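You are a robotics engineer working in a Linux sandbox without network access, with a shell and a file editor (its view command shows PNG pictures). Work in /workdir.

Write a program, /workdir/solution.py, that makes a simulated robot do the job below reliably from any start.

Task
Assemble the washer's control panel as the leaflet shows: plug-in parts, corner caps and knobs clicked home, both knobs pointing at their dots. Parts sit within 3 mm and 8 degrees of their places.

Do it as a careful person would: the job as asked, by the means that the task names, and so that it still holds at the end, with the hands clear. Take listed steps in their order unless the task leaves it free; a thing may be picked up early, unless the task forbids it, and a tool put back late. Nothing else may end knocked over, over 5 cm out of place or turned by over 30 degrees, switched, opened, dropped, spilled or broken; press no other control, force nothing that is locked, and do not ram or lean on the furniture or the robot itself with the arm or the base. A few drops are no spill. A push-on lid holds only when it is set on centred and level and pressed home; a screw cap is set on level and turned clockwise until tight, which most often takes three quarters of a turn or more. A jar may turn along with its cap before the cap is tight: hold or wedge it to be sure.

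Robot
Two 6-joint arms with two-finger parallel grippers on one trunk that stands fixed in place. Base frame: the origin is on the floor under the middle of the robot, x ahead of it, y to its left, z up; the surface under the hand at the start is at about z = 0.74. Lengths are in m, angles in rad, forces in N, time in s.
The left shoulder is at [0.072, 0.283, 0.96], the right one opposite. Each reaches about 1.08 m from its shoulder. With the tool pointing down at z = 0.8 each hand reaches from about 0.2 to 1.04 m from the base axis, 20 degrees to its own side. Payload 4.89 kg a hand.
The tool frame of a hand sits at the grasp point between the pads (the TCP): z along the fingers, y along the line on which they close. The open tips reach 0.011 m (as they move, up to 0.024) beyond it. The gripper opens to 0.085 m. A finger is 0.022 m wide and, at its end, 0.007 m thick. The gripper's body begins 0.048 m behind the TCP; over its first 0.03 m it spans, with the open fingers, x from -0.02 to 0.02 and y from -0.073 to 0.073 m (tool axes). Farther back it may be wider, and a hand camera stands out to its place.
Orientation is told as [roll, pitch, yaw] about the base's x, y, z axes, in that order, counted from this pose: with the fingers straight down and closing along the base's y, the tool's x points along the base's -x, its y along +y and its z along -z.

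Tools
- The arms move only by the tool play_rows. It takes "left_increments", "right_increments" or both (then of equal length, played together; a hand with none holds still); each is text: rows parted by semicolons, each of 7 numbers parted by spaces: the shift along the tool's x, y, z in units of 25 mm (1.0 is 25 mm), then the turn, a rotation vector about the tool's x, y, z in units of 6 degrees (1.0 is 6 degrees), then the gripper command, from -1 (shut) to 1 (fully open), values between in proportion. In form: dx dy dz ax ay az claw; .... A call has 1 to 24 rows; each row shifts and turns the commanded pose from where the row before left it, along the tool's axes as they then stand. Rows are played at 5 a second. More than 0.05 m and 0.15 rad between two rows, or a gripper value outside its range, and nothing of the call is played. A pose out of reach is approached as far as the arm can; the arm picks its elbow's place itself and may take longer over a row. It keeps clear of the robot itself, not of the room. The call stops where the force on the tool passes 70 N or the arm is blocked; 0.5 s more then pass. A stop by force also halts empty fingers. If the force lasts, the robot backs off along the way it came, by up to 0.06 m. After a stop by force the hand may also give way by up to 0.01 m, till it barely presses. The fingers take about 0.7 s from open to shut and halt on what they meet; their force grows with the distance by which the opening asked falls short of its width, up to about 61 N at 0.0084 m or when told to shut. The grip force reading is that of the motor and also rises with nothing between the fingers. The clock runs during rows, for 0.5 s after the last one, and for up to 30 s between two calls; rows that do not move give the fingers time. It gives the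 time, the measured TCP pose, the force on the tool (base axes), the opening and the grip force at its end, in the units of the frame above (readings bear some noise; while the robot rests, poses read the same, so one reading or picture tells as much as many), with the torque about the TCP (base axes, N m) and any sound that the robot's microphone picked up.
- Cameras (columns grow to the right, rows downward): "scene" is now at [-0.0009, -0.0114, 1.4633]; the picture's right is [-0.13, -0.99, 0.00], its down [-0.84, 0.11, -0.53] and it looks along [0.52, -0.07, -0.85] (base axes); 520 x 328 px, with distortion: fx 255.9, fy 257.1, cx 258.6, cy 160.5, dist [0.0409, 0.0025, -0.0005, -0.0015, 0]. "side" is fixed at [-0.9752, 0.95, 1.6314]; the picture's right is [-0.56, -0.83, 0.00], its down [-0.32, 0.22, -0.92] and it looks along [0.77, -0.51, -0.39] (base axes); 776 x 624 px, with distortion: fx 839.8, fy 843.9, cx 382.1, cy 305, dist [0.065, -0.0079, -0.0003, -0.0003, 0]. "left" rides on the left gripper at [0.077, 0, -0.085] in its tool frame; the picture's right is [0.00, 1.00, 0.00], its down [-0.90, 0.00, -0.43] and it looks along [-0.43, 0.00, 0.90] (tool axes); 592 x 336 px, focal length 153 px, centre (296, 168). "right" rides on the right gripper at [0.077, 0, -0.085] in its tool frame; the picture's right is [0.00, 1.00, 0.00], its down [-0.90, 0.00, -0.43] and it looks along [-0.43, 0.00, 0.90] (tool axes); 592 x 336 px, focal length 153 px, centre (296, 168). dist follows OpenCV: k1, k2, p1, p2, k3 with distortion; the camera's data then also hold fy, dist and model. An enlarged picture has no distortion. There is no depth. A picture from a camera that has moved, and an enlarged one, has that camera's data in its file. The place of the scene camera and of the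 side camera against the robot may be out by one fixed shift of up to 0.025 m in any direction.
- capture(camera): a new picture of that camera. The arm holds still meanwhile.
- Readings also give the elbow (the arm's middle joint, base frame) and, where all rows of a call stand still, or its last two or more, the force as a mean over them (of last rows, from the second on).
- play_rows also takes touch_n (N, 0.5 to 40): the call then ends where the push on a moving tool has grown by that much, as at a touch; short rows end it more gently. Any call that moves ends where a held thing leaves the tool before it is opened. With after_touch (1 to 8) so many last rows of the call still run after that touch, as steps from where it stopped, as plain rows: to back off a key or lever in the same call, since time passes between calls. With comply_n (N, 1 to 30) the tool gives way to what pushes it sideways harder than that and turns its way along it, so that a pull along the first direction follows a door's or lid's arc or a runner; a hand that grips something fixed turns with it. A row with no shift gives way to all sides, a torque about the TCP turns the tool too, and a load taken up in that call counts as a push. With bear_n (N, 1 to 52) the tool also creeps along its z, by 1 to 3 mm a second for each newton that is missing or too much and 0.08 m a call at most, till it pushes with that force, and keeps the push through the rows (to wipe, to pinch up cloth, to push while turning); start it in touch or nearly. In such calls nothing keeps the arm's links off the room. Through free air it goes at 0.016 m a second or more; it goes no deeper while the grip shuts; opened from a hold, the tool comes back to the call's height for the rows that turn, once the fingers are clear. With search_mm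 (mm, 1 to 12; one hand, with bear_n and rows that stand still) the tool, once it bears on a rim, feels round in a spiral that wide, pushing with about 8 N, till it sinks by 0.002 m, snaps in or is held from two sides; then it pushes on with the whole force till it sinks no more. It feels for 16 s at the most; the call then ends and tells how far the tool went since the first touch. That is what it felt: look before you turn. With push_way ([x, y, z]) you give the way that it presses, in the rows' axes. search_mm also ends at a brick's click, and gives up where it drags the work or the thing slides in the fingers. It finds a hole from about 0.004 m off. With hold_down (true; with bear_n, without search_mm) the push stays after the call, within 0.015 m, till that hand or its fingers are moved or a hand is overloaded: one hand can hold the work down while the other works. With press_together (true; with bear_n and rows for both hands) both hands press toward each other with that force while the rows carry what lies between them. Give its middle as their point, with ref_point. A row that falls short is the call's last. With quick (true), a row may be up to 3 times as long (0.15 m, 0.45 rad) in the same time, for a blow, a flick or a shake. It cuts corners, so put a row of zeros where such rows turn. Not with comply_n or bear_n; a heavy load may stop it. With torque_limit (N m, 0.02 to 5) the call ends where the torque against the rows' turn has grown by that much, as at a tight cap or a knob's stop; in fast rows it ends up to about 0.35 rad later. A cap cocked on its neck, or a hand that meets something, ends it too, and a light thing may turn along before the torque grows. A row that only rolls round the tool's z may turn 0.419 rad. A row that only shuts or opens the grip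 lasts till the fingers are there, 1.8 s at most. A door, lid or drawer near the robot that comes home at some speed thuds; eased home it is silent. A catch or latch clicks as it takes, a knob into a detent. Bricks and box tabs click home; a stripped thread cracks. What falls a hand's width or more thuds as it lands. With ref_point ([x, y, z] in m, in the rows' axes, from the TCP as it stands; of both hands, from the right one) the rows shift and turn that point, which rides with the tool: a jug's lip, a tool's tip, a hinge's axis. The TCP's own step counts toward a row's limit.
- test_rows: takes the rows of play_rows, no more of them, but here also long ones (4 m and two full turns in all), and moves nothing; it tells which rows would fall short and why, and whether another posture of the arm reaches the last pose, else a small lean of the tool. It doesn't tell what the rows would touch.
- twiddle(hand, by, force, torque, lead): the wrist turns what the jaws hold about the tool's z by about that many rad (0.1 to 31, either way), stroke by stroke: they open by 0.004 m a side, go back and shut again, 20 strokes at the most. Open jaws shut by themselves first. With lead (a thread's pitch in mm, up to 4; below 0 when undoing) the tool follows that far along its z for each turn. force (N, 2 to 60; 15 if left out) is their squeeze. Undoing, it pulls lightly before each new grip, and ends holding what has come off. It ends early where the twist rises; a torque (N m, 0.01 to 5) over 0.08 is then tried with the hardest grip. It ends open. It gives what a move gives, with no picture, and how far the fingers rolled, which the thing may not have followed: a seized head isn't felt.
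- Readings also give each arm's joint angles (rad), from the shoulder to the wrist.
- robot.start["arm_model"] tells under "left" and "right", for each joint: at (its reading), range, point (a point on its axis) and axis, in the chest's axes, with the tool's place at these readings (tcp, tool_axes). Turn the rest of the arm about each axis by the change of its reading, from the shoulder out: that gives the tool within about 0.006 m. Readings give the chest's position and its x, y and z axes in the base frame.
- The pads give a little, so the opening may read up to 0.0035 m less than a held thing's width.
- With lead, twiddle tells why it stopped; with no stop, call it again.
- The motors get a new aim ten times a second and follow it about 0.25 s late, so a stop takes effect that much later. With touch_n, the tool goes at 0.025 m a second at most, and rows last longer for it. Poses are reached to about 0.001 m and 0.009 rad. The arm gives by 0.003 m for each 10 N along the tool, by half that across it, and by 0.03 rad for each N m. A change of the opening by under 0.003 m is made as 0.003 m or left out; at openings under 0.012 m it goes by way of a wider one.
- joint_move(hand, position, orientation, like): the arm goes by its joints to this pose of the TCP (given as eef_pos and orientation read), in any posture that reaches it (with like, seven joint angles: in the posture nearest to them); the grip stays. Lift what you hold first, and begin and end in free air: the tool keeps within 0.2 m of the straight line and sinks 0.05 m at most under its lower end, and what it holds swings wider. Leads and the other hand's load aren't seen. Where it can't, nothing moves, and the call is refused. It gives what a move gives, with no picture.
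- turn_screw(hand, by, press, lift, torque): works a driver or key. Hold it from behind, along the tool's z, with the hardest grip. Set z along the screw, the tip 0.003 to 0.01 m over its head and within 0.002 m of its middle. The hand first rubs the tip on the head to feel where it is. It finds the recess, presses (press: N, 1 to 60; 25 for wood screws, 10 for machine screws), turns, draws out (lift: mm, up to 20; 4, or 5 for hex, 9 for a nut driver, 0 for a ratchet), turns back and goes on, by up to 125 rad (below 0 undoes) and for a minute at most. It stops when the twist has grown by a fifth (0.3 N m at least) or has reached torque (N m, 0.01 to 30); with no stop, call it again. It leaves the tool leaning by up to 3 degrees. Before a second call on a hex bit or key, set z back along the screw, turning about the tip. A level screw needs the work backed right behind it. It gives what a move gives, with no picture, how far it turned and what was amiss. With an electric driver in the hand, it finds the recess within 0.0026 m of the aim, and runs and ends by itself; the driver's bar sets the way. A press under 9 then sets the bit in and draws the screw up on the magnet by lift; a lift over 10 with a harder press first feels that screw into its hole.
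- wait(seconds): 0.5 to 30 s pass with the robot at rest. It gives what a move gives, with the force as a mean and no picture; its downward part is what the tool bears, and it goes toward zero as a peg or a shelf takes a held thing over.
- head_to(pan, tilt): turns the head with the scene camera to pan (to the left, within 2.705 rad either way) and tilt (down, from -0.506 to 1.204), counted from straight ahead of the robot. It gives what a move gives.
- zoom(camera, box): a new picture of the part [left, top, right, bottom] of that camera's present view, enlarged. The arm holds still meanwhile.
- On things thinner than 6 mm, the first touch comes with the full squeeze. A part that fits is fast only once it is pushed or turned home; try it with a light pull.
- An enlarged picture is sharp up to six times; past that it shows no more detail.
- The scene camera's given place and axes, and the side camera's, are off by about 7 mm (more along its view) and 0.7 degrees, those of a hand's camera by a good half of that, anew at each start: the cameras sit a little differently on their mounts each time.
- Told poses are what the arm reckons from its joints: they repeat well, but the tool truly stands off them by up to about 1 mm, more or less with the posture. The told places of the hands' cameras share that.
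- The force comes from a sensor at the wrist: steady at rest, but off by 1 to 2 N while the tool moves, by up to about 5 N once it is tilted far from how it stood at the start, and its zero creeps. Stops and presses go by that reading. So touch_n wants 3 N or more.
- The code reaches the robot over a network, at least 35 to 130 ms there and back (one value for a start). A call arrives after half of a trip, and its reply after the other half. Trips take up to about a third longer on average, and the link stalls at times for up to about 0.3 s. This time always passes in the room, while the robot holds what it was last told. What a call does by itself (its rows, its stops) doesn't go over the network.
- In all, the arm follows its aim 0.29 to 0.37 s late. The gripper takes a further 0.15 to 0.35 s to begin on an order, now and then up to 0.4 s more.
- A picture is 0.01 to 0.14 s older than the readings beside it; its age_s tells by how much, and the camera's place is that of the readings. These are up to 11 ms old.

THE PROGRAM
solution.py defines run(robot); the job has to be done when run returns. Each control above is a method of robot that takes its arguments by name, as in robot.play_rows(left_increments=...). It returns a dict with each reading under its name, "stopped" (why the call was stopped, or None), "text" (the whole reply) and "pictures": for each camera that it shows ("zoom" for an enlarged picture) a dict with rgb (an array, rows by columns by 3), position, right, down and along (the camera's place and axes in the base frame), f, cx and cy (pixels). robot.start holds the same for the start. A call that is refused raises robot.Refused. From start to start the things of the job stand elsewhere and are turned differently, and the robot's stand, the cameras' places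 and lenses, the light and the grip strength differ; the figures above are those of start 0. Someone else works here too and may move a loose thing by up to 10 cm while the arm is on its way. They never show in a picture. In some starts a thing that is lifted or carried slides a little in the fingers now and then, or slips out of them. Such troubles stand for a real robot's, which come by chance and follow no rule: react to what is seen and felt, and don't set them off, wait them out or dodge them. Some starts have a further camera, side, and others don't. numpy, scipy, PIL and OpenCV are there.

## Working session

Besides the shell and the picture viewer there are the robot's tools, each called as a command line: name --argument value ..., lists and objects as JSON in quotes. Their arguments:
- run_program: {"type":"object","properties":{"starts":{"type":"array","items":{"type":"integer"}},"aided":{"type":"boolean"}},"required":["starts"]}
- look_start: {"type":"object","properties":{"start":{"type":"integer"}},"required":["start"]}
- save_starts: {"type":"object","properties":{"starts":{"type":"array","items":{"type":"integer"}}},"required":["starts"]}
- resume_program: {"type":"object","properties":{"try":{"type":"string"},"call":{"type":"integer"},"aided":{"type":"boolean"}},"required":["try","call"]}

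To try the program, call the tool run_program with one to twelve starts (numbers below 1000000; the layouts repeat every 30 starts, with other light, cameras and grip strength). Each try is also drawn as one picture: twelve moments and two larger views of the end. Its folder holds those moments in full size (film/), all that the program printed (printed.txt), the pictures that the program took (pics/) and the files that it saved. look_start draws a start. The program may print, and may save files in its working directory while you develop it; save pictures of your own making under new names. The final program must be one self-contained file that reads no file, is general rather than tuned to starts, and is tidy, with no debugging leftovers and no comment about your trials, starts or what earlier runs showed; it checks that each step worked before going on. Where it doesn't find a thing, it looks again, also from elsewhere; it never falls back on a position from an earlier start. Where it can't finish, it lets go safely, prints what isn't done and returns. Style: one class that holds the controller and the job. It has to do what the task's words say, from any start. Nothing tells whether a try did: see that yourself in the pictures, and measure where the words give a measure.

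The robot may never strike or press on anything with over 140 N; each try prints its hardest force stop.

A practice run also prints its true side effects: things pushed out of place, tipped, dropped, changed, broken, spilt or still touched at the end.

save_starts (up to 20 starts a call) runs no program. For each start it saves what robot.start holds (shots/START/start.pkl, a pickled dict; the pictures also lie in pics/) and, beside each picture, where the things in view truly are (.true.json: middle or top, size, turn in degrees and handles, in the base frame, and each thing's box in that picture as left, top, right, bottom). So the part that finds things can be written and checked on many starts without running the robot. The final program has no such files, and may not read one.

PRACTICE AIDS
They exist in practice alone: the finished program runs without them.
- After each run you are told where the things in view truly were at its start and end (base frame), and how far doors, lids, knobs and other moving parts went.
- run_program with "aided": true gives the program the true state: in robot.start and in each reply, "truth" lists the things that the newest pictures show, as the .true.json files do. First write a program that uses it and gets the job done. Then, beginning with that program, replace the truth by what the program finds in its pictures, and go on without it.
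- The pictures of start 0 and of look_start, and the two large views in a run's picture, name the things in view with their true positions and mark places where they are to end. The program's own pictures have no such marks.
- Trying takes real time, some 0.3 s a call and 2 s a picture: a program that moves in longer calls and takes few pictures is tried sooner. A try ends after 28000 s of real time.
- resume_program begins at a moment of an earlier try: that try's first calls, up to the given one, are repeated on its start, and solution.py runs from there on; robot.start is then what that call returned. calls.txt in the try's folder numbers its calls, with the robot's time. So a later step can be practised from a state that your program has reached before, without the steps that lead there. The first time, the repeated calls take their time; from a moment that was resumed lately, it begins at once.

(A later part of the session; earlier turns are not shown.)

```bash
cd /workdir && cat src/p1_shapes.py src/p2_models.py
```

```text
from itertools import product
from types import SimpleNamespace as Bag

import cv2
import numpy as np
from scipy import ndimage
from scipy.spatial import cKDTree
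from scipy.spatial.transform import Rotation

MM = 1e-3
UP = np.array([0.0, 0.0, 1.0])
TABLE_Z = 0.74

# ---------------------------------------------------------------- poses (4 x 4 matrices)


def pose(at=(0, 0, 0), turn=(0, 0, 0)):
    T = np.eye(4)
    T[:3, :3] = cv2.Rodrigues(np.array(turn, float))[0]
    T[:3, 3] = at
    return T


def shift(x=0.0, y=0.0, z=0.0):
    return pose((x, y, z))


def spin(axis, degrees):
    return pose(turn=np.eye(3)["xyz".index(axis)] * np.radians(degrees))


def inverse(T):
    return np.linalg.inv(T)


def apply(T, points):
    return np.asarray(points) @ T[:3, :3].T + T[:3, 3]


def turn_of(T):
    return Rotation.from_matrix(T[:3, :3]).as_rotvec()


def nudged(T, step):
    """T shifted by step[:3] and turned about its own origin by step[3:], both in the outer frame's axes."""
    out = pose(turn=step[3:]) @ T
    out[:3, 3] = T[:3, 3] + step[:3]
    return out


def swing(a, b):
    """The least turn that takes the direction a to b."""
    axis = np.cross(a, b)
    return pose(turn=unit(axis) * np.arctan2(np.linalg.norm(axis), a @ b))


def unit(v):
    return v / (np.linalg.norm(v, axis=-1, keepdims=True) + 1e-12)


# ---------------------------------------------------------------- solids (sizes given in mm)

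PAINT = {
    "table": (101, 75, 50), "cream": (185, 165, 100), "pcb": (32, 70, 36), "black": (42, 40, 37),
    "slate": (60, 57, 54), "yellow": (185, 150, 32), "orange": (190, 93, 31), "blue": (48, 80, 140),
    "red": (160, 42, 32), "green": (48, 110, 53), "white": (195, 188, 168), "grey": (112, 110, 104),
    "steel": (135, 130, 118), "navy": (58, 62, 98), "violet": (50, 55, 110), "finger": (36, 32, 28),
}


def solid(lower, upper, paint, holes=(), smooth=False):
    """A convex solid between two like polygons, less the solids in holes."""
    lower, upper = lower * MM, upper * MM
    sides = unit(np.cross(np.roll(lower, -1, 0) - lower, upper - lower))
    normals = np.vstack([sides, -UP, UP])
    offsets = np.r_[(sides * lower).sum(1), -lower[0, 2], upper[0, 2]]
    corners = np.vstack([lower, upper])
    middle = corners.mean(0)
    return Bag(lower=lower, upper=upper, normals=normals, offsets=offsets, middle=middle, holes=holes, smooth=smooth,
               radius=np.linalg.norm(corners - middle, axis=1).max(), colour=np.array(PAINT[paint], float))


def block(x, y, z0, z1, size, paint, top=None, holes=()):
    square = np.array([[-1, -1], [1, -1], [1, 1], [-1, 1]]) / 2
    rings = [np.c_[square * s + (x, y), np.full(4, z)] for s, z in ((size, z0), (size if top is None else top, z1))]
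    return solid(*rings, paint, holes)


def rod(x, y, z0, z1, width, paint, top=None, holes=()):
    angles = np.arange(24) * np.pi / 12
    circle = np.c_[np.cos(angles), np.sin(angles)] * 0.503
    rings = [np.c_[circle * w + (x, y), np.full(24, z)] for w, z in ((width, z0), (top or width, z1))]
    return solid(*rings, paint, holes, smooth=True)


def bounds(model):
    corners = np.vstack([ring for body in model for ring in (body.lower, body.upper)])
    return np.array([corners.min(0), corners.max(0)])


def skin(body, spacing):
    """Points all over the top and the sides of a solid."""
    counts, points = (np.ptp(bounds([body]), axis=0) / spacing).astype(int) + 2, []
    for level, ring in enumerate(np.linspace(body.upper, body.lower, counts[2])):
        if body.smooth:
            points += [ring, ring.mean(0)] if level == 0 else [ring[::2]]
        else:
            grid = np.linspace(*np.linspace(ring[[0, 3]], ring[[1, 2]], counts[0]).transpose(1, 0, 2), counts[1])
            points += list(grid) if level == 0 else [grid[0], grid[-1], grid[:, 0], grid[:, -1]]
    points = np.vstack(points)
    for hole in body.holes:
        points = np.vstack([points, skin(hole, spacing)])
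        points = points[(points @ hole.normals[:-2].T > hole.offsets[:-2] - 1e-6).any(1) | (points[:, 2] < hole.lower[0, 2])]
    return points


def cloud(model, spacing=5 * MM):
    return np.vstack([skin(body, spacing) for body in model])


# ---------------------------------------------------------------- the panel
# Each thing's origin is the middle of its foot. The board's x runs along it, its y towards the display.

CORNERS = [(x, y) for y in (38, -38) for x in (-136, 136)]
SWITCHES = [((i - 2.5) * 36, -30) for i in range(6)]
SHAFTS = [(-100, 22), (100, 22)]
PCB_Z = 12.3


def socket(x, y, size, paint):
    outer, inner = np.add(size, 5), np.add(size, 1)
    return [block(x, y, PCB_Z, 18.8, outer, paint, holes=[block(x, y, PCB_Z, 18.8, inner, paint)]),
            block(x, y, PCB_Z, PCB_Z + 0.2, inner, "slate")]


def board_model():
    model = [block(0, 0, 0, 17, (300, 104), "cream", holes=[block(0, 0, 11, 17, (294, 98), "cream")]),
             block(0, 0, 11, PCB_Z, (282, 86), "pcb"),
             rod(122, -6, PCB_Z, 18.4, 23.6, "grey", holes=[rod(122, -6, PCB_Z, 18.4, 19.2, "grey")])]
    model += socket(-122, -6, (17, 20), "yellow") + socket(62, 24, (20, 17), "orange")
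    model += socket(-62, 24, (20, 17), "blue") + socket(80, -4, (22, 11), "red") + socket(0, 28, (54, 24), "black")
    model += [rod(x, -5, PCB_Z, 20.6, 7.6, "violet") for x in (-40, 30, 42)]
    for x, y in CORNERS:
        model += [rod(x, y, 11, 40, 15, "cream"), rod(x, y, 40, 54.5, 7.6, "cream"),
                  rod(x, y, 54.5, 57, 7.6, "cream", 4.4)]
    for x, y in SHAFTS:
        model += [block(x, y, PCB_Z, 23.4, (16, 16), "steel"), rod(x, y, 23.4, 44.2, 11, "grey"),
                  rod(x, y, 44.2, 52, 6.4, "steel"), rod(x, y, 52, 55.5, 6.4, "steel", 4)]
    for (x, y), paint in zip(SWITCHES, ["red", *["white"] * 4, "green"]):
        model += [block(x, y, PCB_Z, 18, (12, 12), "black"), rod(x, y, 18, 31, 6, paint),
                  rod(x, y, 31, 33, 6, paint, 3.7)]
    return model


def fascia_model():
    holes = [block(0, 28, 0, 4, (57, 27), "navy")]
    for places, width in ((CORNERS, 9), (SWITCHES, 18.4), (SHAFTS, 13.5)):
        holes += [rod(x, y, 0, 4, width, "navy") for x, y in places]
    return [block(0, 0, 0, 4, (300, 104), "navy", holes=holes), block(0, 0, 4, 18.2, (89.6, 12), "cream"),
            block(0, 0, 18.2, 20, (89.6, 12), "cream", (86, 8.4)),
            *[rod(x, 44.5, 4, 4.1, 5.6, "white") for x, _ in SHAFTS]]


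def kind(name, paint, size, model, bite, seats, turns=12, mouth=6.5, marks=None, clicks=True):
    """A sort of part. The fingers take it bite deep, and it looks alike in so many turns about its axis. It meets its
    seats on the board mouth above where it ends. marks are the light and the dark points that tell its top."""
    return Bag(name=name, paint=paint, size=np.array(size) * MM, round=size[0] == size[1], model=model,
               cloud=cloud(model), radius=np.ptp(bounds(model), axis=0).max() / 2, bite=bite * MM, mouth=mouth * MM,
               clicks=clicks, turns=[spin("z", 360 * i / turns) for i in range(turns)],
               marks=marks and [np.array([(x, y, size[2]) for x in xs for y in ys]) * MM for xs, ys in marks],
               seats=[shift(x * MM, y * MM, z * MM) @ spin("z", turn) for x, y, z, turn in seats])


def plug_in(name, paint, size, label, bite, x, y, turn=0):
    foot, height = np.array(size[:2]), size[2]
    model = [block(0, 0, 0, 2, foot - 2.4, paint, foot), block(0, 0, 2, height, foot, paint)]
    if label:
        model.append(block(0, 0, height, height + 0.1, label, "white"))
        marks = [((-4, -2, 0, 2, 4), (-1.5, 0, 1.5)), ((-8.3, 8.3), (-1.5, 0, 1.5))]
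    else:
        bars = [(x + side, y, (1.4, 5.6)) for x in (-15, 0, 15) for side in (-4, 4) for y in (-3.5, 3.5)]
        bars += [(x, y, (6.2, 1.4)) for x in (-15, 0, 15) for y in (-7, 0, 7)]
        model += [block(*place, height, height + 0.1, bar, "steel") for *place, bar in bars]
        marks = [((-19, -11, -4, 4, 11, 19), (-4, -3, 3, 4)), ((-15, -7.5, 0, 7.5, 15), (-4, -3, 3, 4))]
    return kind(name, paint, size, model, bite, [(x, y, PCB_Z, turn)], turns=2, marks=marks)


def button(name, paint, places):
    model = [rod(0, 0, 0, 3, 21, paint, holes=[rod(0, 0, 0, 3, 6.6, paint)]), rod(0, 0, 3, 31, 16, paint), rod(0, 0, 31, 33, 16, paint, 12.5)]
    return kind(name, paint, (16, 16, 33), model, 14, [(x, y, 18, 0) for x, y in places], mouth=15, clicks=False)


def fixture(model, paint, spacing):
    return Bag(model=model, paint=paint, cloud=cloud(model, spacing))


BOARD = fixture(board_model(), "pcb", 5 * MM)
LEAFLET = fixture([block(0, 140, 0, 255, (421, 280), "white", (421, 2))], "white", 15 * MM)
BACKDROP = cloud([block(0, 0, 0, 600, (1, 1800), "white")], 40 * MM)
FASCIA = kind("fascia", "navy", (90, 12, 20), fascia_model(), 12, [(0, 0, 40, 0)], turns=1, mouth=17, clicks=False)
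BUZZER = [rod(0, 0, 0, 17.8, 18, "black"), rod(0, 0, 17.8, 19, 18, "black", 16.3), rod(0, 0, 19, 19.1, 4, "grey")]
CAP = [rod(0, 0, 0, 14, 16, "grey"), rod(0, 0, 14, 16, 16, "grey", 12.7)]
KNOB = [rod(0, 0, 0, 16, 31, "white"), rod(0, 0, 16, 18, 31, "white", 27), block(0, 7.8, 18, 18.1, (2.7, 11.7), "red")]
STEPS = [  # as the leaflet has them
    [plug_in("yellow relay", "yellow", (20, 17, 22), (12, 10.5), 12, -122, -6, 90),
     plug_in("orange relay", "orange", (20, 17, 22), (12, 10.5), 12, 62, 24),
     plug_in("blue relay", "blue", (20, 17, 22), (12, 10.5), 12, -62, 24)],
    [kind("buzzer", "black", (18, 18, 19), BUZZER, 10, [(122, -6, PCB_Z, 0)],
          marks=[((-0.5, 0.5), (-0.5, 0.5)), ((-4, 4), (-4, 4))]),
     plug_in("fuse", "red", (22, 11, 22), (13.2, 6.6), 12, 80, -4),
     plug_in("display", "black", (54, 24, 31), None, 16, 0, 28)],
    [button("red button", "red", SWITCHES[:1]),
     button("white button", "white", SWITCHES[1:5]),
     button("green button", "green", SWITCHES[5:])],
    [FASCIA],
    [kind("corner cap", "grey", (16, 16, 16), CAP, 11, [(x, y, 44, 0) for x, y in CORNERS], mouth=13)],
    [kind("knob", "white", (31, 31, 18), KNOB, 13, [(x, y, 44.2, 0) for x, y in SHAFTS], turns=1, mouth=11.3,
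          marks=[((-4, 4), (5, 8, 11)), ((0,), (5, 8, 11))])],
]
KINDS = [part for step in STEPS for part in step]


def middle_of(part, T):
    return apply(T, (0, 0, part.size[2] / 2))


def resting(part, T, spot):
    """The part turned as T is, lying on the table with its middle over the spot."""
    T = shift(*(np.r_[spot[:2], 0] - middle_of(part, T))) @ T
    return shift(z=TABLE_Z - apply(T, part.cloud)[:, 2].min()) @ T


def settled(part, T):
    """The part turned the least way onto one of its sides."""
    x, y, z = T[:3, :3].T
    sides = [z, -z, unit(UP - z * z[2])] if part.round else [z, -z, x, -x, y, -y]
    return swing(max(sides, key=lambda side: side[2]), UP) @ T


def offset(part, T, goal):
    """How far a part at T is from the goal: sideways and upwards in metres, and turned in degrees."""
    error = inverse(goal) @ T
    turns = [spin("z", np.degrees(turn_of(error)[2]))] if len(part.turns) == 12 else part.turns
    angle = min(np.linalg.norm(turn_of(inverse(turn) @ error)) for turn in turns)
    return np.linalg.norm(error[:2, 3]), error[2, 3], np.degrees(angle)
```

```bash
cd /workdir && cat src/p3_vision.py
```

```text
# ---------------------------------------------------------------- predicting what a camera sees


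def project(view, points, camera=None):
    camera = view.camera if camera is None else camera
    local = (points - camera[:3, 3]) @ camera[:3, :3]
    return local[..., :2] / np.maximum(local[..., 2:], 1e-3) * view.f + view.centre


def rays(view, pixels):
    pixels = np.asarray(pixels, float)
    return unit(np.concatenate([(pixels - view.centre) / view.f, np.ones(pixels.shape[:-1] + (1,))], -1)
                @ view.camera[:3, :3].T)


def on_plane(view, pixels, z):
    way, eye = rays(view, pixels), view.camera[:3, 3]
    return eye + way * ((z - eye[2]) / np.minimum(way[..., 2:], -1e-3))


def in_frame(view, pixels, margin=3):
    return ((pixels >= margin) & (pixels <= view.size - 1 - margin)).all(-1)


def span(body, eye, ways):
    """Where rays enter and leave a convex solid, and through which faces."""
    rate = ways @ body.normals.T
    rate[np.abs(rate) < 1e-9] = 1e-9
    reach = (body.offsets - body.normals @ eye) / rate
    entries, exits = np.where(rate < 0, reach, -np.inf), np.where(rate > 0, reach, np.inf)
    return entries.max(1), exits.min(1), entries.argmax(1), exits.argmin(1)


def cast(scene, eye, ways):
    """Distance, shaded colour and index in scene (-1: the table) of what each ray meets first."""
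    depth = np.where(ways[:, 2] < -1e-3, (TABLE_Z - 0.5 * MM - eye[2]) / np.minimum(ways[:, 2], -1e-3), 9.0)
    colour = np.tile(np.array(PAINT["table"], float), (len(ways), 1))
    owner = np.full(len(ways), -1)
    for index, (model, T) in enumerate(scene):
        start, local = apply(inverse(T), eye), ways @ T[:3, :3]
        for body in model:
            to_middle = body.middle - start
            near = np.flatnonzero(to_middle @ to_middle - (local @ to_middle) ** 2 < body.radius ** 2)
            if not len(near):
                continue
            enter, leave, face, _ = span(body, start, local[near])
            normal = body.normals[face]
            for hole in body.holes:
                first, last, _, wall = span(hole, start, local[near])
                within = (first <= enter + 1e-6) & (enter < last)
                enter = np.where(within, last + 2e-6, enter)
                normal[within] = -hole.normals[wall[within]]
            hit = (enter < leave) & (enter > 0) & (enter < depth[near])
            depth[near[hit]], owner[near[hit]] = enter[hit], index
            colour[near[hit]] = body.colour * (0.6 + 0.4 * (normal[hit] @ T[2, :3]))[:, None]
    return depth, colour, owner


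def segments(body, eye):
    """The creases of a solid and, if it is round, the two lines of its outline."""
    facing = body.normals[:-2] @ eye > body.offsets[:-2]
    upright = facing != np.roll(facing, 1) if body.smooth else np.ones(len(facing), bool)
    return (np.vstack([body.lower, body.upper, body.lower[upright]]),
            np.vstack([np.roll(body.lower, -1, 0), np.roll(body.upper, -1, 0), body.upper[upright]]))


def tones(rgb):
    """Colours as two hue values and a weak brightness value, so that shadows count for little."""
    mix = np.array([[0.71, -0.71, 0.0], [0.41, 0.41, -0.82], [0.2, 0.2, 0.2]], np.float32)
    return np.log(np.asarray(rgb, np.float32) + 10.0) @ mix.T


def outline(view, model, T, others=(), spacing=5.0):
    """Points on the model's visible edges, each with its direction in the picture and the contrast expected."""
    eye = view.camera[:3, 3]
    local_eye = apply(inverse(T), eye)
    lines = [segments(b, local_eye) for body in model for b in (body, *body.holes)]
    a, b = np.vstack([line[0] for line in lines]), np.vstack([line[1] for line in lines])
    run = project(view, apply(T, b)) - project(view, apply(T, a))
    length = np.minimum(np.linalg.norm(run, axis=1), 1500.0)
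    ends = np.cumsum(length)
    marks = np.arange(spacing / 2, ends[-1], spacing)
    k = np.searchsorted(ends, marks)
    points = b[k] + (a[k] - b[k]) * ((ends[k] - marks) / length[k])[:, None]
    pixels = project(view, apply(T, points))
    keep = in_frame(view, pixels)
    points, pixels, normals = points[keep], pixels[keep], unit(run[k[keep]])[:, ::-1] * (1, -1)
    depth, colour, owner = (x.reshape(3, len(points), *x.shape[1:]) for x in cast(
        [(model, T), view.fingers, *others], eye, rays(view, np.vstack([pixels, pixels - 1.5 * normals, pixels + 1.5 * normals]))))
    contrast = tones(colour[2]) - tones(colour[1])
    strength = np.linalg.norm(contrast, axis=1)
    distance = np.linalg.norm(apply(T, points) - eye, axis=1)
    keep = (depth[0] > distance - 0.4 * MM) & (strength > 0.1) & (owner == 0).any(0)
    keep &= ~((owner > 0) & (depth < distance - 3 * MM)).any(0)
    return Bag(view=view, points=points[keep], normals=normals[keep], contrast=unit(contrast[keep]),
               strength=strength[keep])


# ---------------------------------------------------------------- fitting models to pictures


def sample(image, pixels):
    pixels = np.asarray(pixels, np.float32)
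    flat = pixels.reshape(-1, 2)
    rows = np.vstack([flat, np.zeros((-len(flat) % 256 + 256, 2), np.float32)]).reshape(-1, 256, 2)
    values = cv2.remap(image, rows, None, cv2.INTER_LINEAR, borderMode=cv2.BORDER_REPLICATE)
    return values.reshape(-1, *image.shape[2:])[:len(flat)].reshape(*pixels.shape[:-1], *image.shape[2:])


def match(edges, T, reach):
    """Find each predicted edge point in the picture, within reach pixels across the edge."""
    view, steps = edges.view, np.arange(-reach - 3, reach + 4)
    pixels = project(view, apply(T, edges.points))
    across = pixels[:, None] + steps[:, None] * edges.normals[:, None]
    along = 1.5 * edges.normals[:, None, ::-1] * (1, -1)
    profile = sum(sample(view.smooth, across + side * along) for side in (-1, 0, 1)) / 3
    toned = tones(profile)
    score = np.einsum("nkc,nc->nk", toned[:, 4:] - toned[:, :-4], edges.contrast)[:, 1:-1]
    slope = np.linalg.norm(profile[:, 2:] - profile[:, :-2], axis=2)[:, 1:-1]
    before, peak, after = slope[:, :-2], slope[:, 1:-1], slope[:, 2:]
    score = np.where((peak >= before) & (peak > after), score / np.minimum(edges.strength, 0.6)[:, None], 0.0)
    best = (np.minimum(score, 0.8) * (1 - 0.4 * (steps[3:-3] / reach) ** 2)).argmax(1)
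    rows = np.arange(len(best))
    before, peak, after = before[rows, best], peak[rows, best], after[rows, best]
    offset = steps[3:-3][best] + np.clip((after - before) / (4 * peak - 2 * before - 2 * after + 1e-6), -0.5, 0.5)
    edges.found = pixels + offset[:, None] * edges.normals
    edges.weight = np.clip((score[rows, best] - 0.1) / 0.3, 0.0, 1.0)
    return edges


def misses(edges, T, camera=None):
    return ((project(edges.view, apply(T, edges.points), camera) - edges.found) * edges.normals).sum(1)


def solve(residuals, weight, leeway, scale):
    """Robust least squares from zero; leeway is how far each unknown is expected to be from it."""
    leeway = np.asarray(leeway, float)
    x, free = np.zeros(len(leeway)), np.flatnonzero(leeway > 0)
    for _ in range(2):
        r = residuals(x)
        J = np.array([(residuals(x + 1e-5 * np.eye(len(x))[i]) - r) / 1e-5 for i in free]).T
        step = np.zeros(len(free))
        for _ in range(6):
            w = weight / (1 + ((r + J @ step) / scale) ** 2) ** 2
            step = -np.linalg.solve(J.T @ (J * w[:, None]) + np.diag(leeway[free] ** -2),
                                    J.T @ (w * r) + x[free] * leeway[free] ** -2)
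        x[free] += step
    return x


FLAT, FREE = (0.01, 0.01, 0, 0, 0, 0.2), (0.003, 0.003, 0.003, 0.1, 0.1, 0.1)


def fit(views, model, T, others=(), leeway=FLAT, reaches=(8, 5, 3), axes=np.eye(3)):
    """Settle the model on its edges; gives its pose, the share of the edges that agree and their number."""
    def moved(x):
        return nudged(T, np.r_[axes @ x[:3], axes @ x[3:]])

    share, count = 0.0, 0
    for reach in reaches:
        sets = [match(e, T, reach) for e in (outline(v, model, T, others) for v in views) if len(e.points)]
        count = sum(len(e.points) for e in sets)
        if count < 12:
            return Bag(pose=T, share=0.0, count=count)
        weight = np.concatenate([e.weight for e in sets])
        T = moved(solve(lambda x: np.concatenate([misses(e, moved(x)) for e in sets]), weight, leeway, reach / 2))
        share = np.mean((np.abs(np.concatenate([misses(e, T) for e in sets])) < 1.3) * weight)
    return Bag(pose=T, share=share, count=count)


def sweep(view, model, poses, others=(), radius=0.01):
    """Slide the model over the table round each of the poses; gives (score, pose) for each, the best first."""
    pixel = np.linalg.norm(poses[0][:3, 3] - view.camera[:3, 3]) / view.f
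    step = max(2.0 * pixel, radius / 12)
    toned = tones(cv2.GaussianBlur(view.rgb, (0, 0), 0.6 * step / pixel))
    slopes = [cv2.Sobel(toned, cv2.CV_32F, *order) * (0.3 * step / pixel) for order in ((1, 0), (0, 1))]
    line = np.arange(-np.ceil(radius / step), np.ceil(radius / step) + 1) * step
    grid = np.array([(x, y, 0.0) for x in line for y in line])
    results = []
    for T in poses:
        edges = outline(view, model, T, others, spacing=6.0)
        if len(edges.points) < 10:
            results.append((0.0, T))
            continue
        some = slice(None, None, len(edges.points) // 250 + 1)
        pixels = project(view, apply(T, edges.points[some]) + grid[:, None])
        score = sum((sample(slope, pixels) * edges.contrast[some]).sum(2) * edges.normals[some, i]
                    for i, slope in enumerate(slopes))
        score = (np.clip(score / np.minimum(edges.strength[some], 0.6), -0.3, 1.0) * in_frame(view, pixels, 0)).mean(1)
        results.append((score.max(), shift(*grid[score.argmax()]) @ T))
    return sorted(results, key=lambda result: -result[0])


def refit(view, model, T, others, leeway=FLAT):
    """Fit a model that is near the pose T; if it does not settle well, slide it about first."""
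    found = fit([view], model, T, others, leeway)
    if found.share < 0.55:
        turns = [nudged(T, np.radians([0, 0, 0, 0, 0, a])) for a in range(-4, 5)]
        again = fit([view], model, sweep(view, model, turns, others, 0.012)[0][1], others, leeway)
        return again if again.share > found.share + 0.05 else found
    return found


# ---------------------------------------------------------------- finding things on the table


def top_view(view, z, pixel=1.5 * MM, reach=0.45):
    """The picture laid out on a level plane: its colours, where they are valid, and each cell's place."""
    eye = view.camera[:3, 3]
    line = np.arange(-1, 1, pixel / min(reach, 1.2 * (eye[2] - z))) * min(reach, 1.2 * (eye[2] - z))
    places = np.stack(np.meshgrid(eye[0] + line, eye[1] + line, [z], indexing="ij"), -1)[:, :, 0]
    pixels = project(view, places)
    return sample(view.smooth, pixels), in_frame(view, pixels, 1), places


def find_plate(view, thing, z=TABLE_Z):
    """The board or the fascia, with its foot at the height z, by the large patch of its colour."""
    colours, valid, places = top_view(view, z + 0.008, 3 * MM)
    toned = tones(colours)[..., :2]
    table, own = tones(PAINT["table"])[:2], tones(PAINT[thing.paint])[:2]
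    mask = valid & (np.linalg.norm(toned - own, axis=2) < np.linalg.norm(toned - table, axis=2))
    mask = cv2.morphologyEx(mask.astype(np.uint8), cv2.MORPH_CLOSE, np.ones((5, 5), np.uint8))
    count, labels = cv2.connectedComponents(cv2.morphologyEx(mask, cv2.MORPH_OPEN, np.ones((5, 5), np.uint8)))
    best = Bag(pose=None, share=0.0)
    for label in range(1, count):
        patch = places[labels == label][:, :2].astype(np.float32)
        (x, y), sides, heading = cv2.minAreaRect(patch)
        if 0.18 < max(sides) < 0.38 and 0.05 < min(sides) < 0.16:
            heading += 90 * (sides[0] < sides[1])
            poses = [shift(x, y, z) @ spin("z", heading + half + a) for half in (0, 180) for a in range(-6, 7, 2)]
            for _, guess in sweep(view, thing.model, poses, radius=0.012 + abs(0.3 - max(sides)) / 2)[:3]:
                found = fit([view], thing.model, guess, reaches=(5, 3, 3))
                best = found if found.share > best.share and found.count > 100 else best
    return best


def find_leaflet(view, near):
    poses = [shift(*near) @ spin("z", heading) for heading in range(-114, -65, 6)]
    guess = sweep(view, LEAFLET.model, poses, radius=0.2)[0][1]
    guess = sweep(view, LEAFLET.model, [guess @ spin("z", a) for a in range(-6, 7, 2)], radius=0.03)[0][1]
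    return fit([view], LEAFLET.model, guess, reaches=(8, 5, 3))


def blobs(view, scene):
    """What stands out from the table where the things of the scene do not hide it, and a test of whether a place
    was in plain view."""
    pixel = 1.5 * MM
    colours, valid, places = top_view(view, TABLE_Z + 0.012, pixel)
    eye, origin, hidden = view.camera[:3, 3], places[0, 0], np.zeros(valid.shape, np.uint8)
    for model, T in scene:
        for body in model:
            way = apply(T, np.vstack([body.lower, body.upper])) - eye
            shadow = (eye + way * (origin - eye)[2] / np.minimum(way[:, 2:], -0.02) - origin) / pixel
            cv2.fillConvexPoly(hidden, cv2.convexHull(np.int32(shadow[:, 1::-1].round())), 1)
    plain = cv2.erode(np.uint8(valid), np.ones((25, 25), np.uint8), borderValue=0) & (1 - hidden)
    plain &= (np.linalg.norm((places - eye)[..., :2], axis=2) < 0.72 * (eye - origin)[2]) & (places[..., 0] > 0.2)
    valid &= cv2.dilate(hidden, np.ones((5, 5), np.uint8)) == 0

    def in_view(place):
        return bool(plain[tuple(np.clip(np.int32((place - origin)[:2] / pixel), 0, np.array(plain.shape) - 1))])

    if valid.sum() < 500:
        return [], lambda place: False
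    toned = tones(colours)
    toned -= np.median(toned[valid], axis=0)
    coarse = np.uint8(np.clip((toned * valid[..., None])[::2, ::2] * 100 + 128, 0, 255))
    ground = cv2.resize(cv2.medianBlur(coarse, 33), valid.shape[::-1]) / 100 - 1.28
    contrast = np.linalg.norm((toned - ground) * (1, 1, 0.5), axis=2) * valid
    mask = cv2.morphologyEx(np.uint8(contrast > 0.19), cv2.MORPH_CLOSE, np.ones((3, 3), np.uint8))
    count, labels, stats, _ = cv2.connectedComponentsWithStats(
        cv2.morphologyEx(mask, cv2.MORPH_OPEN, np.ones((3, 3), np.uint8)))
    found = []
    for label in range(1, count):
        if stats[label, 4] * pixel ** 2 > 90e-6 and stats[label, 2:4].max() * pixel < 0.12:
            within = labels == label
            core = within & (contrast >= np.median(contrast[within]))
            rim = places[within & (cv2.erode(np.uint8(within), np.ones((3, 3), np.uint8)) == 0)][::3]
            found.append(Bag(place=places[within].mean(0), area=within.sum() * pixel ** 2,
                             tone=np.median(toned[core], axis=0) + tones(PAINT["table"]),
                             cloud=np.vstack([rim + z * UP for z in (-0.008, 0.006, 0.02)])))
    return [blob for blob in found if in_view(blob.place)], in_view


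def usual_area(part):
    length, width, height = part.size
    return length * (width + height) * (0.59 if part.round else 0.78)


def unlikeness(blob, part):
    """How far a blob's colour and size are from a part's."""
    own = tones(PAINT[part.paint])
    leeway = 0.1 + 0.1 * np.linalg.norm(own[:2])
    return np.hypot(np.linalg.norm((blob.tone - own) / (leeway, leeway, 0.2)), np.log(blob.area / usual_area(part)) / 0.35)


def postures(view, part, place, others):
    """The ways in which the part may be resting at this place, the best fit first."""
    flare = np.degrees((np.ptp(part.cloud[:, 0]) - part.size[0]) / 2 / part.size[2])
    sides = [spin("x", 0), spin("x", 180), spin("x", 90 + flare)] + ([] if part.round else [spin("y", 90)])
    fits = []
    for side in sides:
        standing = abs(side[2, 2]) > 0.5
        span_of_turns = 360 / len(part.turns) if standing else 360
        headings = [0] if span_of_turns < 45 else np.arange(0, span_of_turns, 10)
        guesses = sweep(view, part.model, [resting(part, spin("z", a) @ side, place) for a in headings], others, 0.014)
        tried = []
        for score, guess in guesses[:8]:
            if score > 0.6 * guesses[0][0] and all(np.trace(T[:3, :3].T @ guess[:3, :3]) < 2.7 for T in tried):
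                tried.append(guess)
                fits.append(fit([view], part.model, guess, others, leeway_of(part, guess)))
    return sorted(fits, key=lambda found: -found.share)


def leeway_of(part, T):
    """How far a part that rests near the pose T may be from it; turns that change nothing are left out."""
    return FLAT[:5] + (FLAT[5] * (len(part.turns) < 12 or abs(T[2, 2]) < 0.9),)


def faces(view, part, T):
    """Whether the camera has a good view of the part's top."""
    return unit(view.camera[:3, 3] - apply(T, (0, 0, part.size[2]))) @ T[:3, 2] > 0.38


def marked(view, part, T):
    """How much lighter the marks on the part's top look than the ground between them."""
    light, dark = (np.median(tones(sample(view.smooth, project(view, apply(T, p))))[:, 2]) for p in part.marks)
    return light - dark


# ---------------------------------------------------------------- finding what has fallen on the board or the fascia


def novelty(before, after, paint, ground):
    """For each pixel of a plate's later portrait: 1 where something of this paint has come onto the ground, else -1."""
    places = on_plane(after, np.stack(np.meshgrid(*map(np.arange, after.size)), -1), after.plate[2, 3] + 0.015)
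    old = tones(sample(before.smooth, project(before, apply(before.plate @ inverse(after.plate), places)))) * (1, 1, 1.5)
    new = tones(cv2.GaussianBlur(after.rgb, (0, 0), 1.1)) * (1, 1, 1.5)
    new -= np.median(new - old, axis=(0, 1))
    gap = np.linalg.norm(np.maximum(np.maximum(cv2.erode(old, None) - new, new - cv2.dilate(old, None)), 0), axis=2)
    own, other, table = (np.linalg.norm((new - tones(PAINT[name]))[..., :2], axis=2) for name in (paint, ground, "table"))
    return np.float32(np.clip(gap * (own < np.minimum(other + 0.2, table + 0.1)) / 0.12 - 1, -1, 1))


def likeness(view, paint):
    """For each pixel: 1 where it looks more like this paint than like the table and the board, else -1."""
    own, *others = (np.linalg.norm(tones(view.smooth) - tones(PAINT[name]), axis=2) for name in (paint, "table", "pcb", "cream"))
    return np.float32(np.clip((np.min(others, axis=0) - own) / 0.1, -1, 1))


def support(views, points):
    """How strongly the pictures' evidence speaks for something being at each of the points."""
    pixels = [project(view, points) for view in views]
    return sum(sample(view.evidence, at) * in_frame(view, at, 0) for view, at in zip(views, pixels)) / len(views)


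def newcomer(views, plate, part):
    """Where the part has come to lie on or against the plate, or None."""
    step = 3 * MM
    places = apply(plate, np.moveaxis(np.mgrid[-60:61, -28:29, 2:27], 0, -1) * step)
    score = ndimage.gaussian_filter(support(views, places), 0.3 * np.sort(part.size)[1] / step, mode="constant", cval=-1)
    log('newcomer', round(float(score.max()), 2))
    if score.max() < 0.15:
        return None
    patches = ndimage.label(score > 0.5 * score.max())[0]
    return places[patches == patches.flat[score.argmax()]].mean(0)


def crease_field(view, blur):
    """The direction of the picture's edges, as a vector at twice their angle."""
    gx, gy = (cv2.Sobel(tones(view.smooth), cv2.CV_32F, *order) for order in ((1, 0), (0, 1)))
    field = np.dstack([(gy * gy - gx * gx).sum(2), -2 * (gx * gy).sum(2)])
    return cv2.GaussianBlur(field / (np.linalg.norm(field, axis=2, keepdims=True) + 0.08), (0, 0), blur)


def creases(body, spacing):
    """Points along a solid's edges, as rows of: place, direction, and the normals of the two faces that meet there;
    and which of them lie on the flank of a round solid."""
    sides, count = body.normals[:-2], len(body.lower)
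    a = np.vstack([body.lower, body.upper, body.lower])
    run = np.vstack([np.roll(body.lower, -1, 0), np.roll(body.upper, -1, 0), body.upper]) - a
    others = np.vstack([[-UP] * count, [UP] * count, np.roll(sides, 1, 0)])
    length = np.linalg.norm(run, axis=1)
    marks = np.arange(spacing / 2, length.sum(), spacing)
    k = np.searchsorted(length.cumsum(), marks)
    places = a[k] + run[k] * (1 - (length.cumsum()[k] - marks) / length[k])[:, None]
    return np.stack([places, unit(run[k]), np.tile(sides, (3, 1))[k], others[k]], 1), body.smooth & (k >= 2 * count)


def swarm(merit, turns, places, radius, jolts, random):
    """Guessed poses whose best tenth breeds the next round, with ever smaller jolts; gives the best first."""
    for size in jolts:
        kept = np.repeat(np.argsort(-merit(turns.as_matrix(), places, size))[:len(places) // 10], 10)
        jolt = random.normal(0, size, (2, *places.shape)) * (np.arange(len(places)) % 10 > 0)[:, None]
        turns, places = Rotation.from_rotvec(jolt[0] / radius) * turns[kept], places[kept] + 0.7 * jolt[1]
    return np.array([pose(at, turn) for at, turn in zip(places[::10], turns[::10].as_rotvec())])


def tumble_search(part, middle, portraits, views, random):
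    """Likely poses of a part that may lie any way up near this middle: those that fill what is new in the portraits
    and have their edges where the views show edges."""
    bodies = [body for body in part.model if np.ptp(bounds([body])[:, 2]) > 2.5 * MM]
    centre, spread = bounds(bodies).mean(0), max(4 * MM, 0.2 * part.radius)
    edges, flank = map(np.concatenate, zip(*(creases(body, 0.3 * part.radius) for body in bodies)))
    edges[:, 0] -= centre
    inside = 0.85 * (random.permutation(part.cloud)[:80] - centre)

    def merit(R, places, blur):
        points, ways, *normals = edges.transpose(1, 0, 2)[:, None] @ R.transpose(0, 2, 1)
        points, filling = points + places[:, None], inside @ R.transpose(0, 2, 1) + places[:, None]
        score = 0.3 * len(views) * support(portraits, filling).mean(1)
        for view in views:
            eye, pixels = view.camera[:3, 3], project(view, points)
            one, other = ((normal * (eye - points)).sum(2) > 0 for normal in normals)
            shown = (one != other) | (one & ~flank)
            x, y = np.moveaxis(unit(project(view, points + MM * ways) - pixels), 2, 0)
            sigma = blur * view.f / np.linalg.norm(middle - eye)
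            field = sample(crease_field(view, sigma), pixels) * (1 + sigma / 2)
            score += ((field[..., 0] * (x * x - y * y) + field[..., 1] * 2 * x * y) * shown).sum(1) / shown.sum(1)
        return score

    best = swarm(merit, Rotation.from_quat(random.normal(size=(3000, 4))), random.normal(middle, spread, (3000, 3)),
                 part.radius, np.geomspace(0.7 * spread, 0.1 * spread, 14), random)[0]
    flips = Rotation.create_group("D2" if part.round or part is FASCIA else "O").as_rotvec()
    return [best @ pose(turn=flip) @ shift(*-centre) for flip in flips]
```

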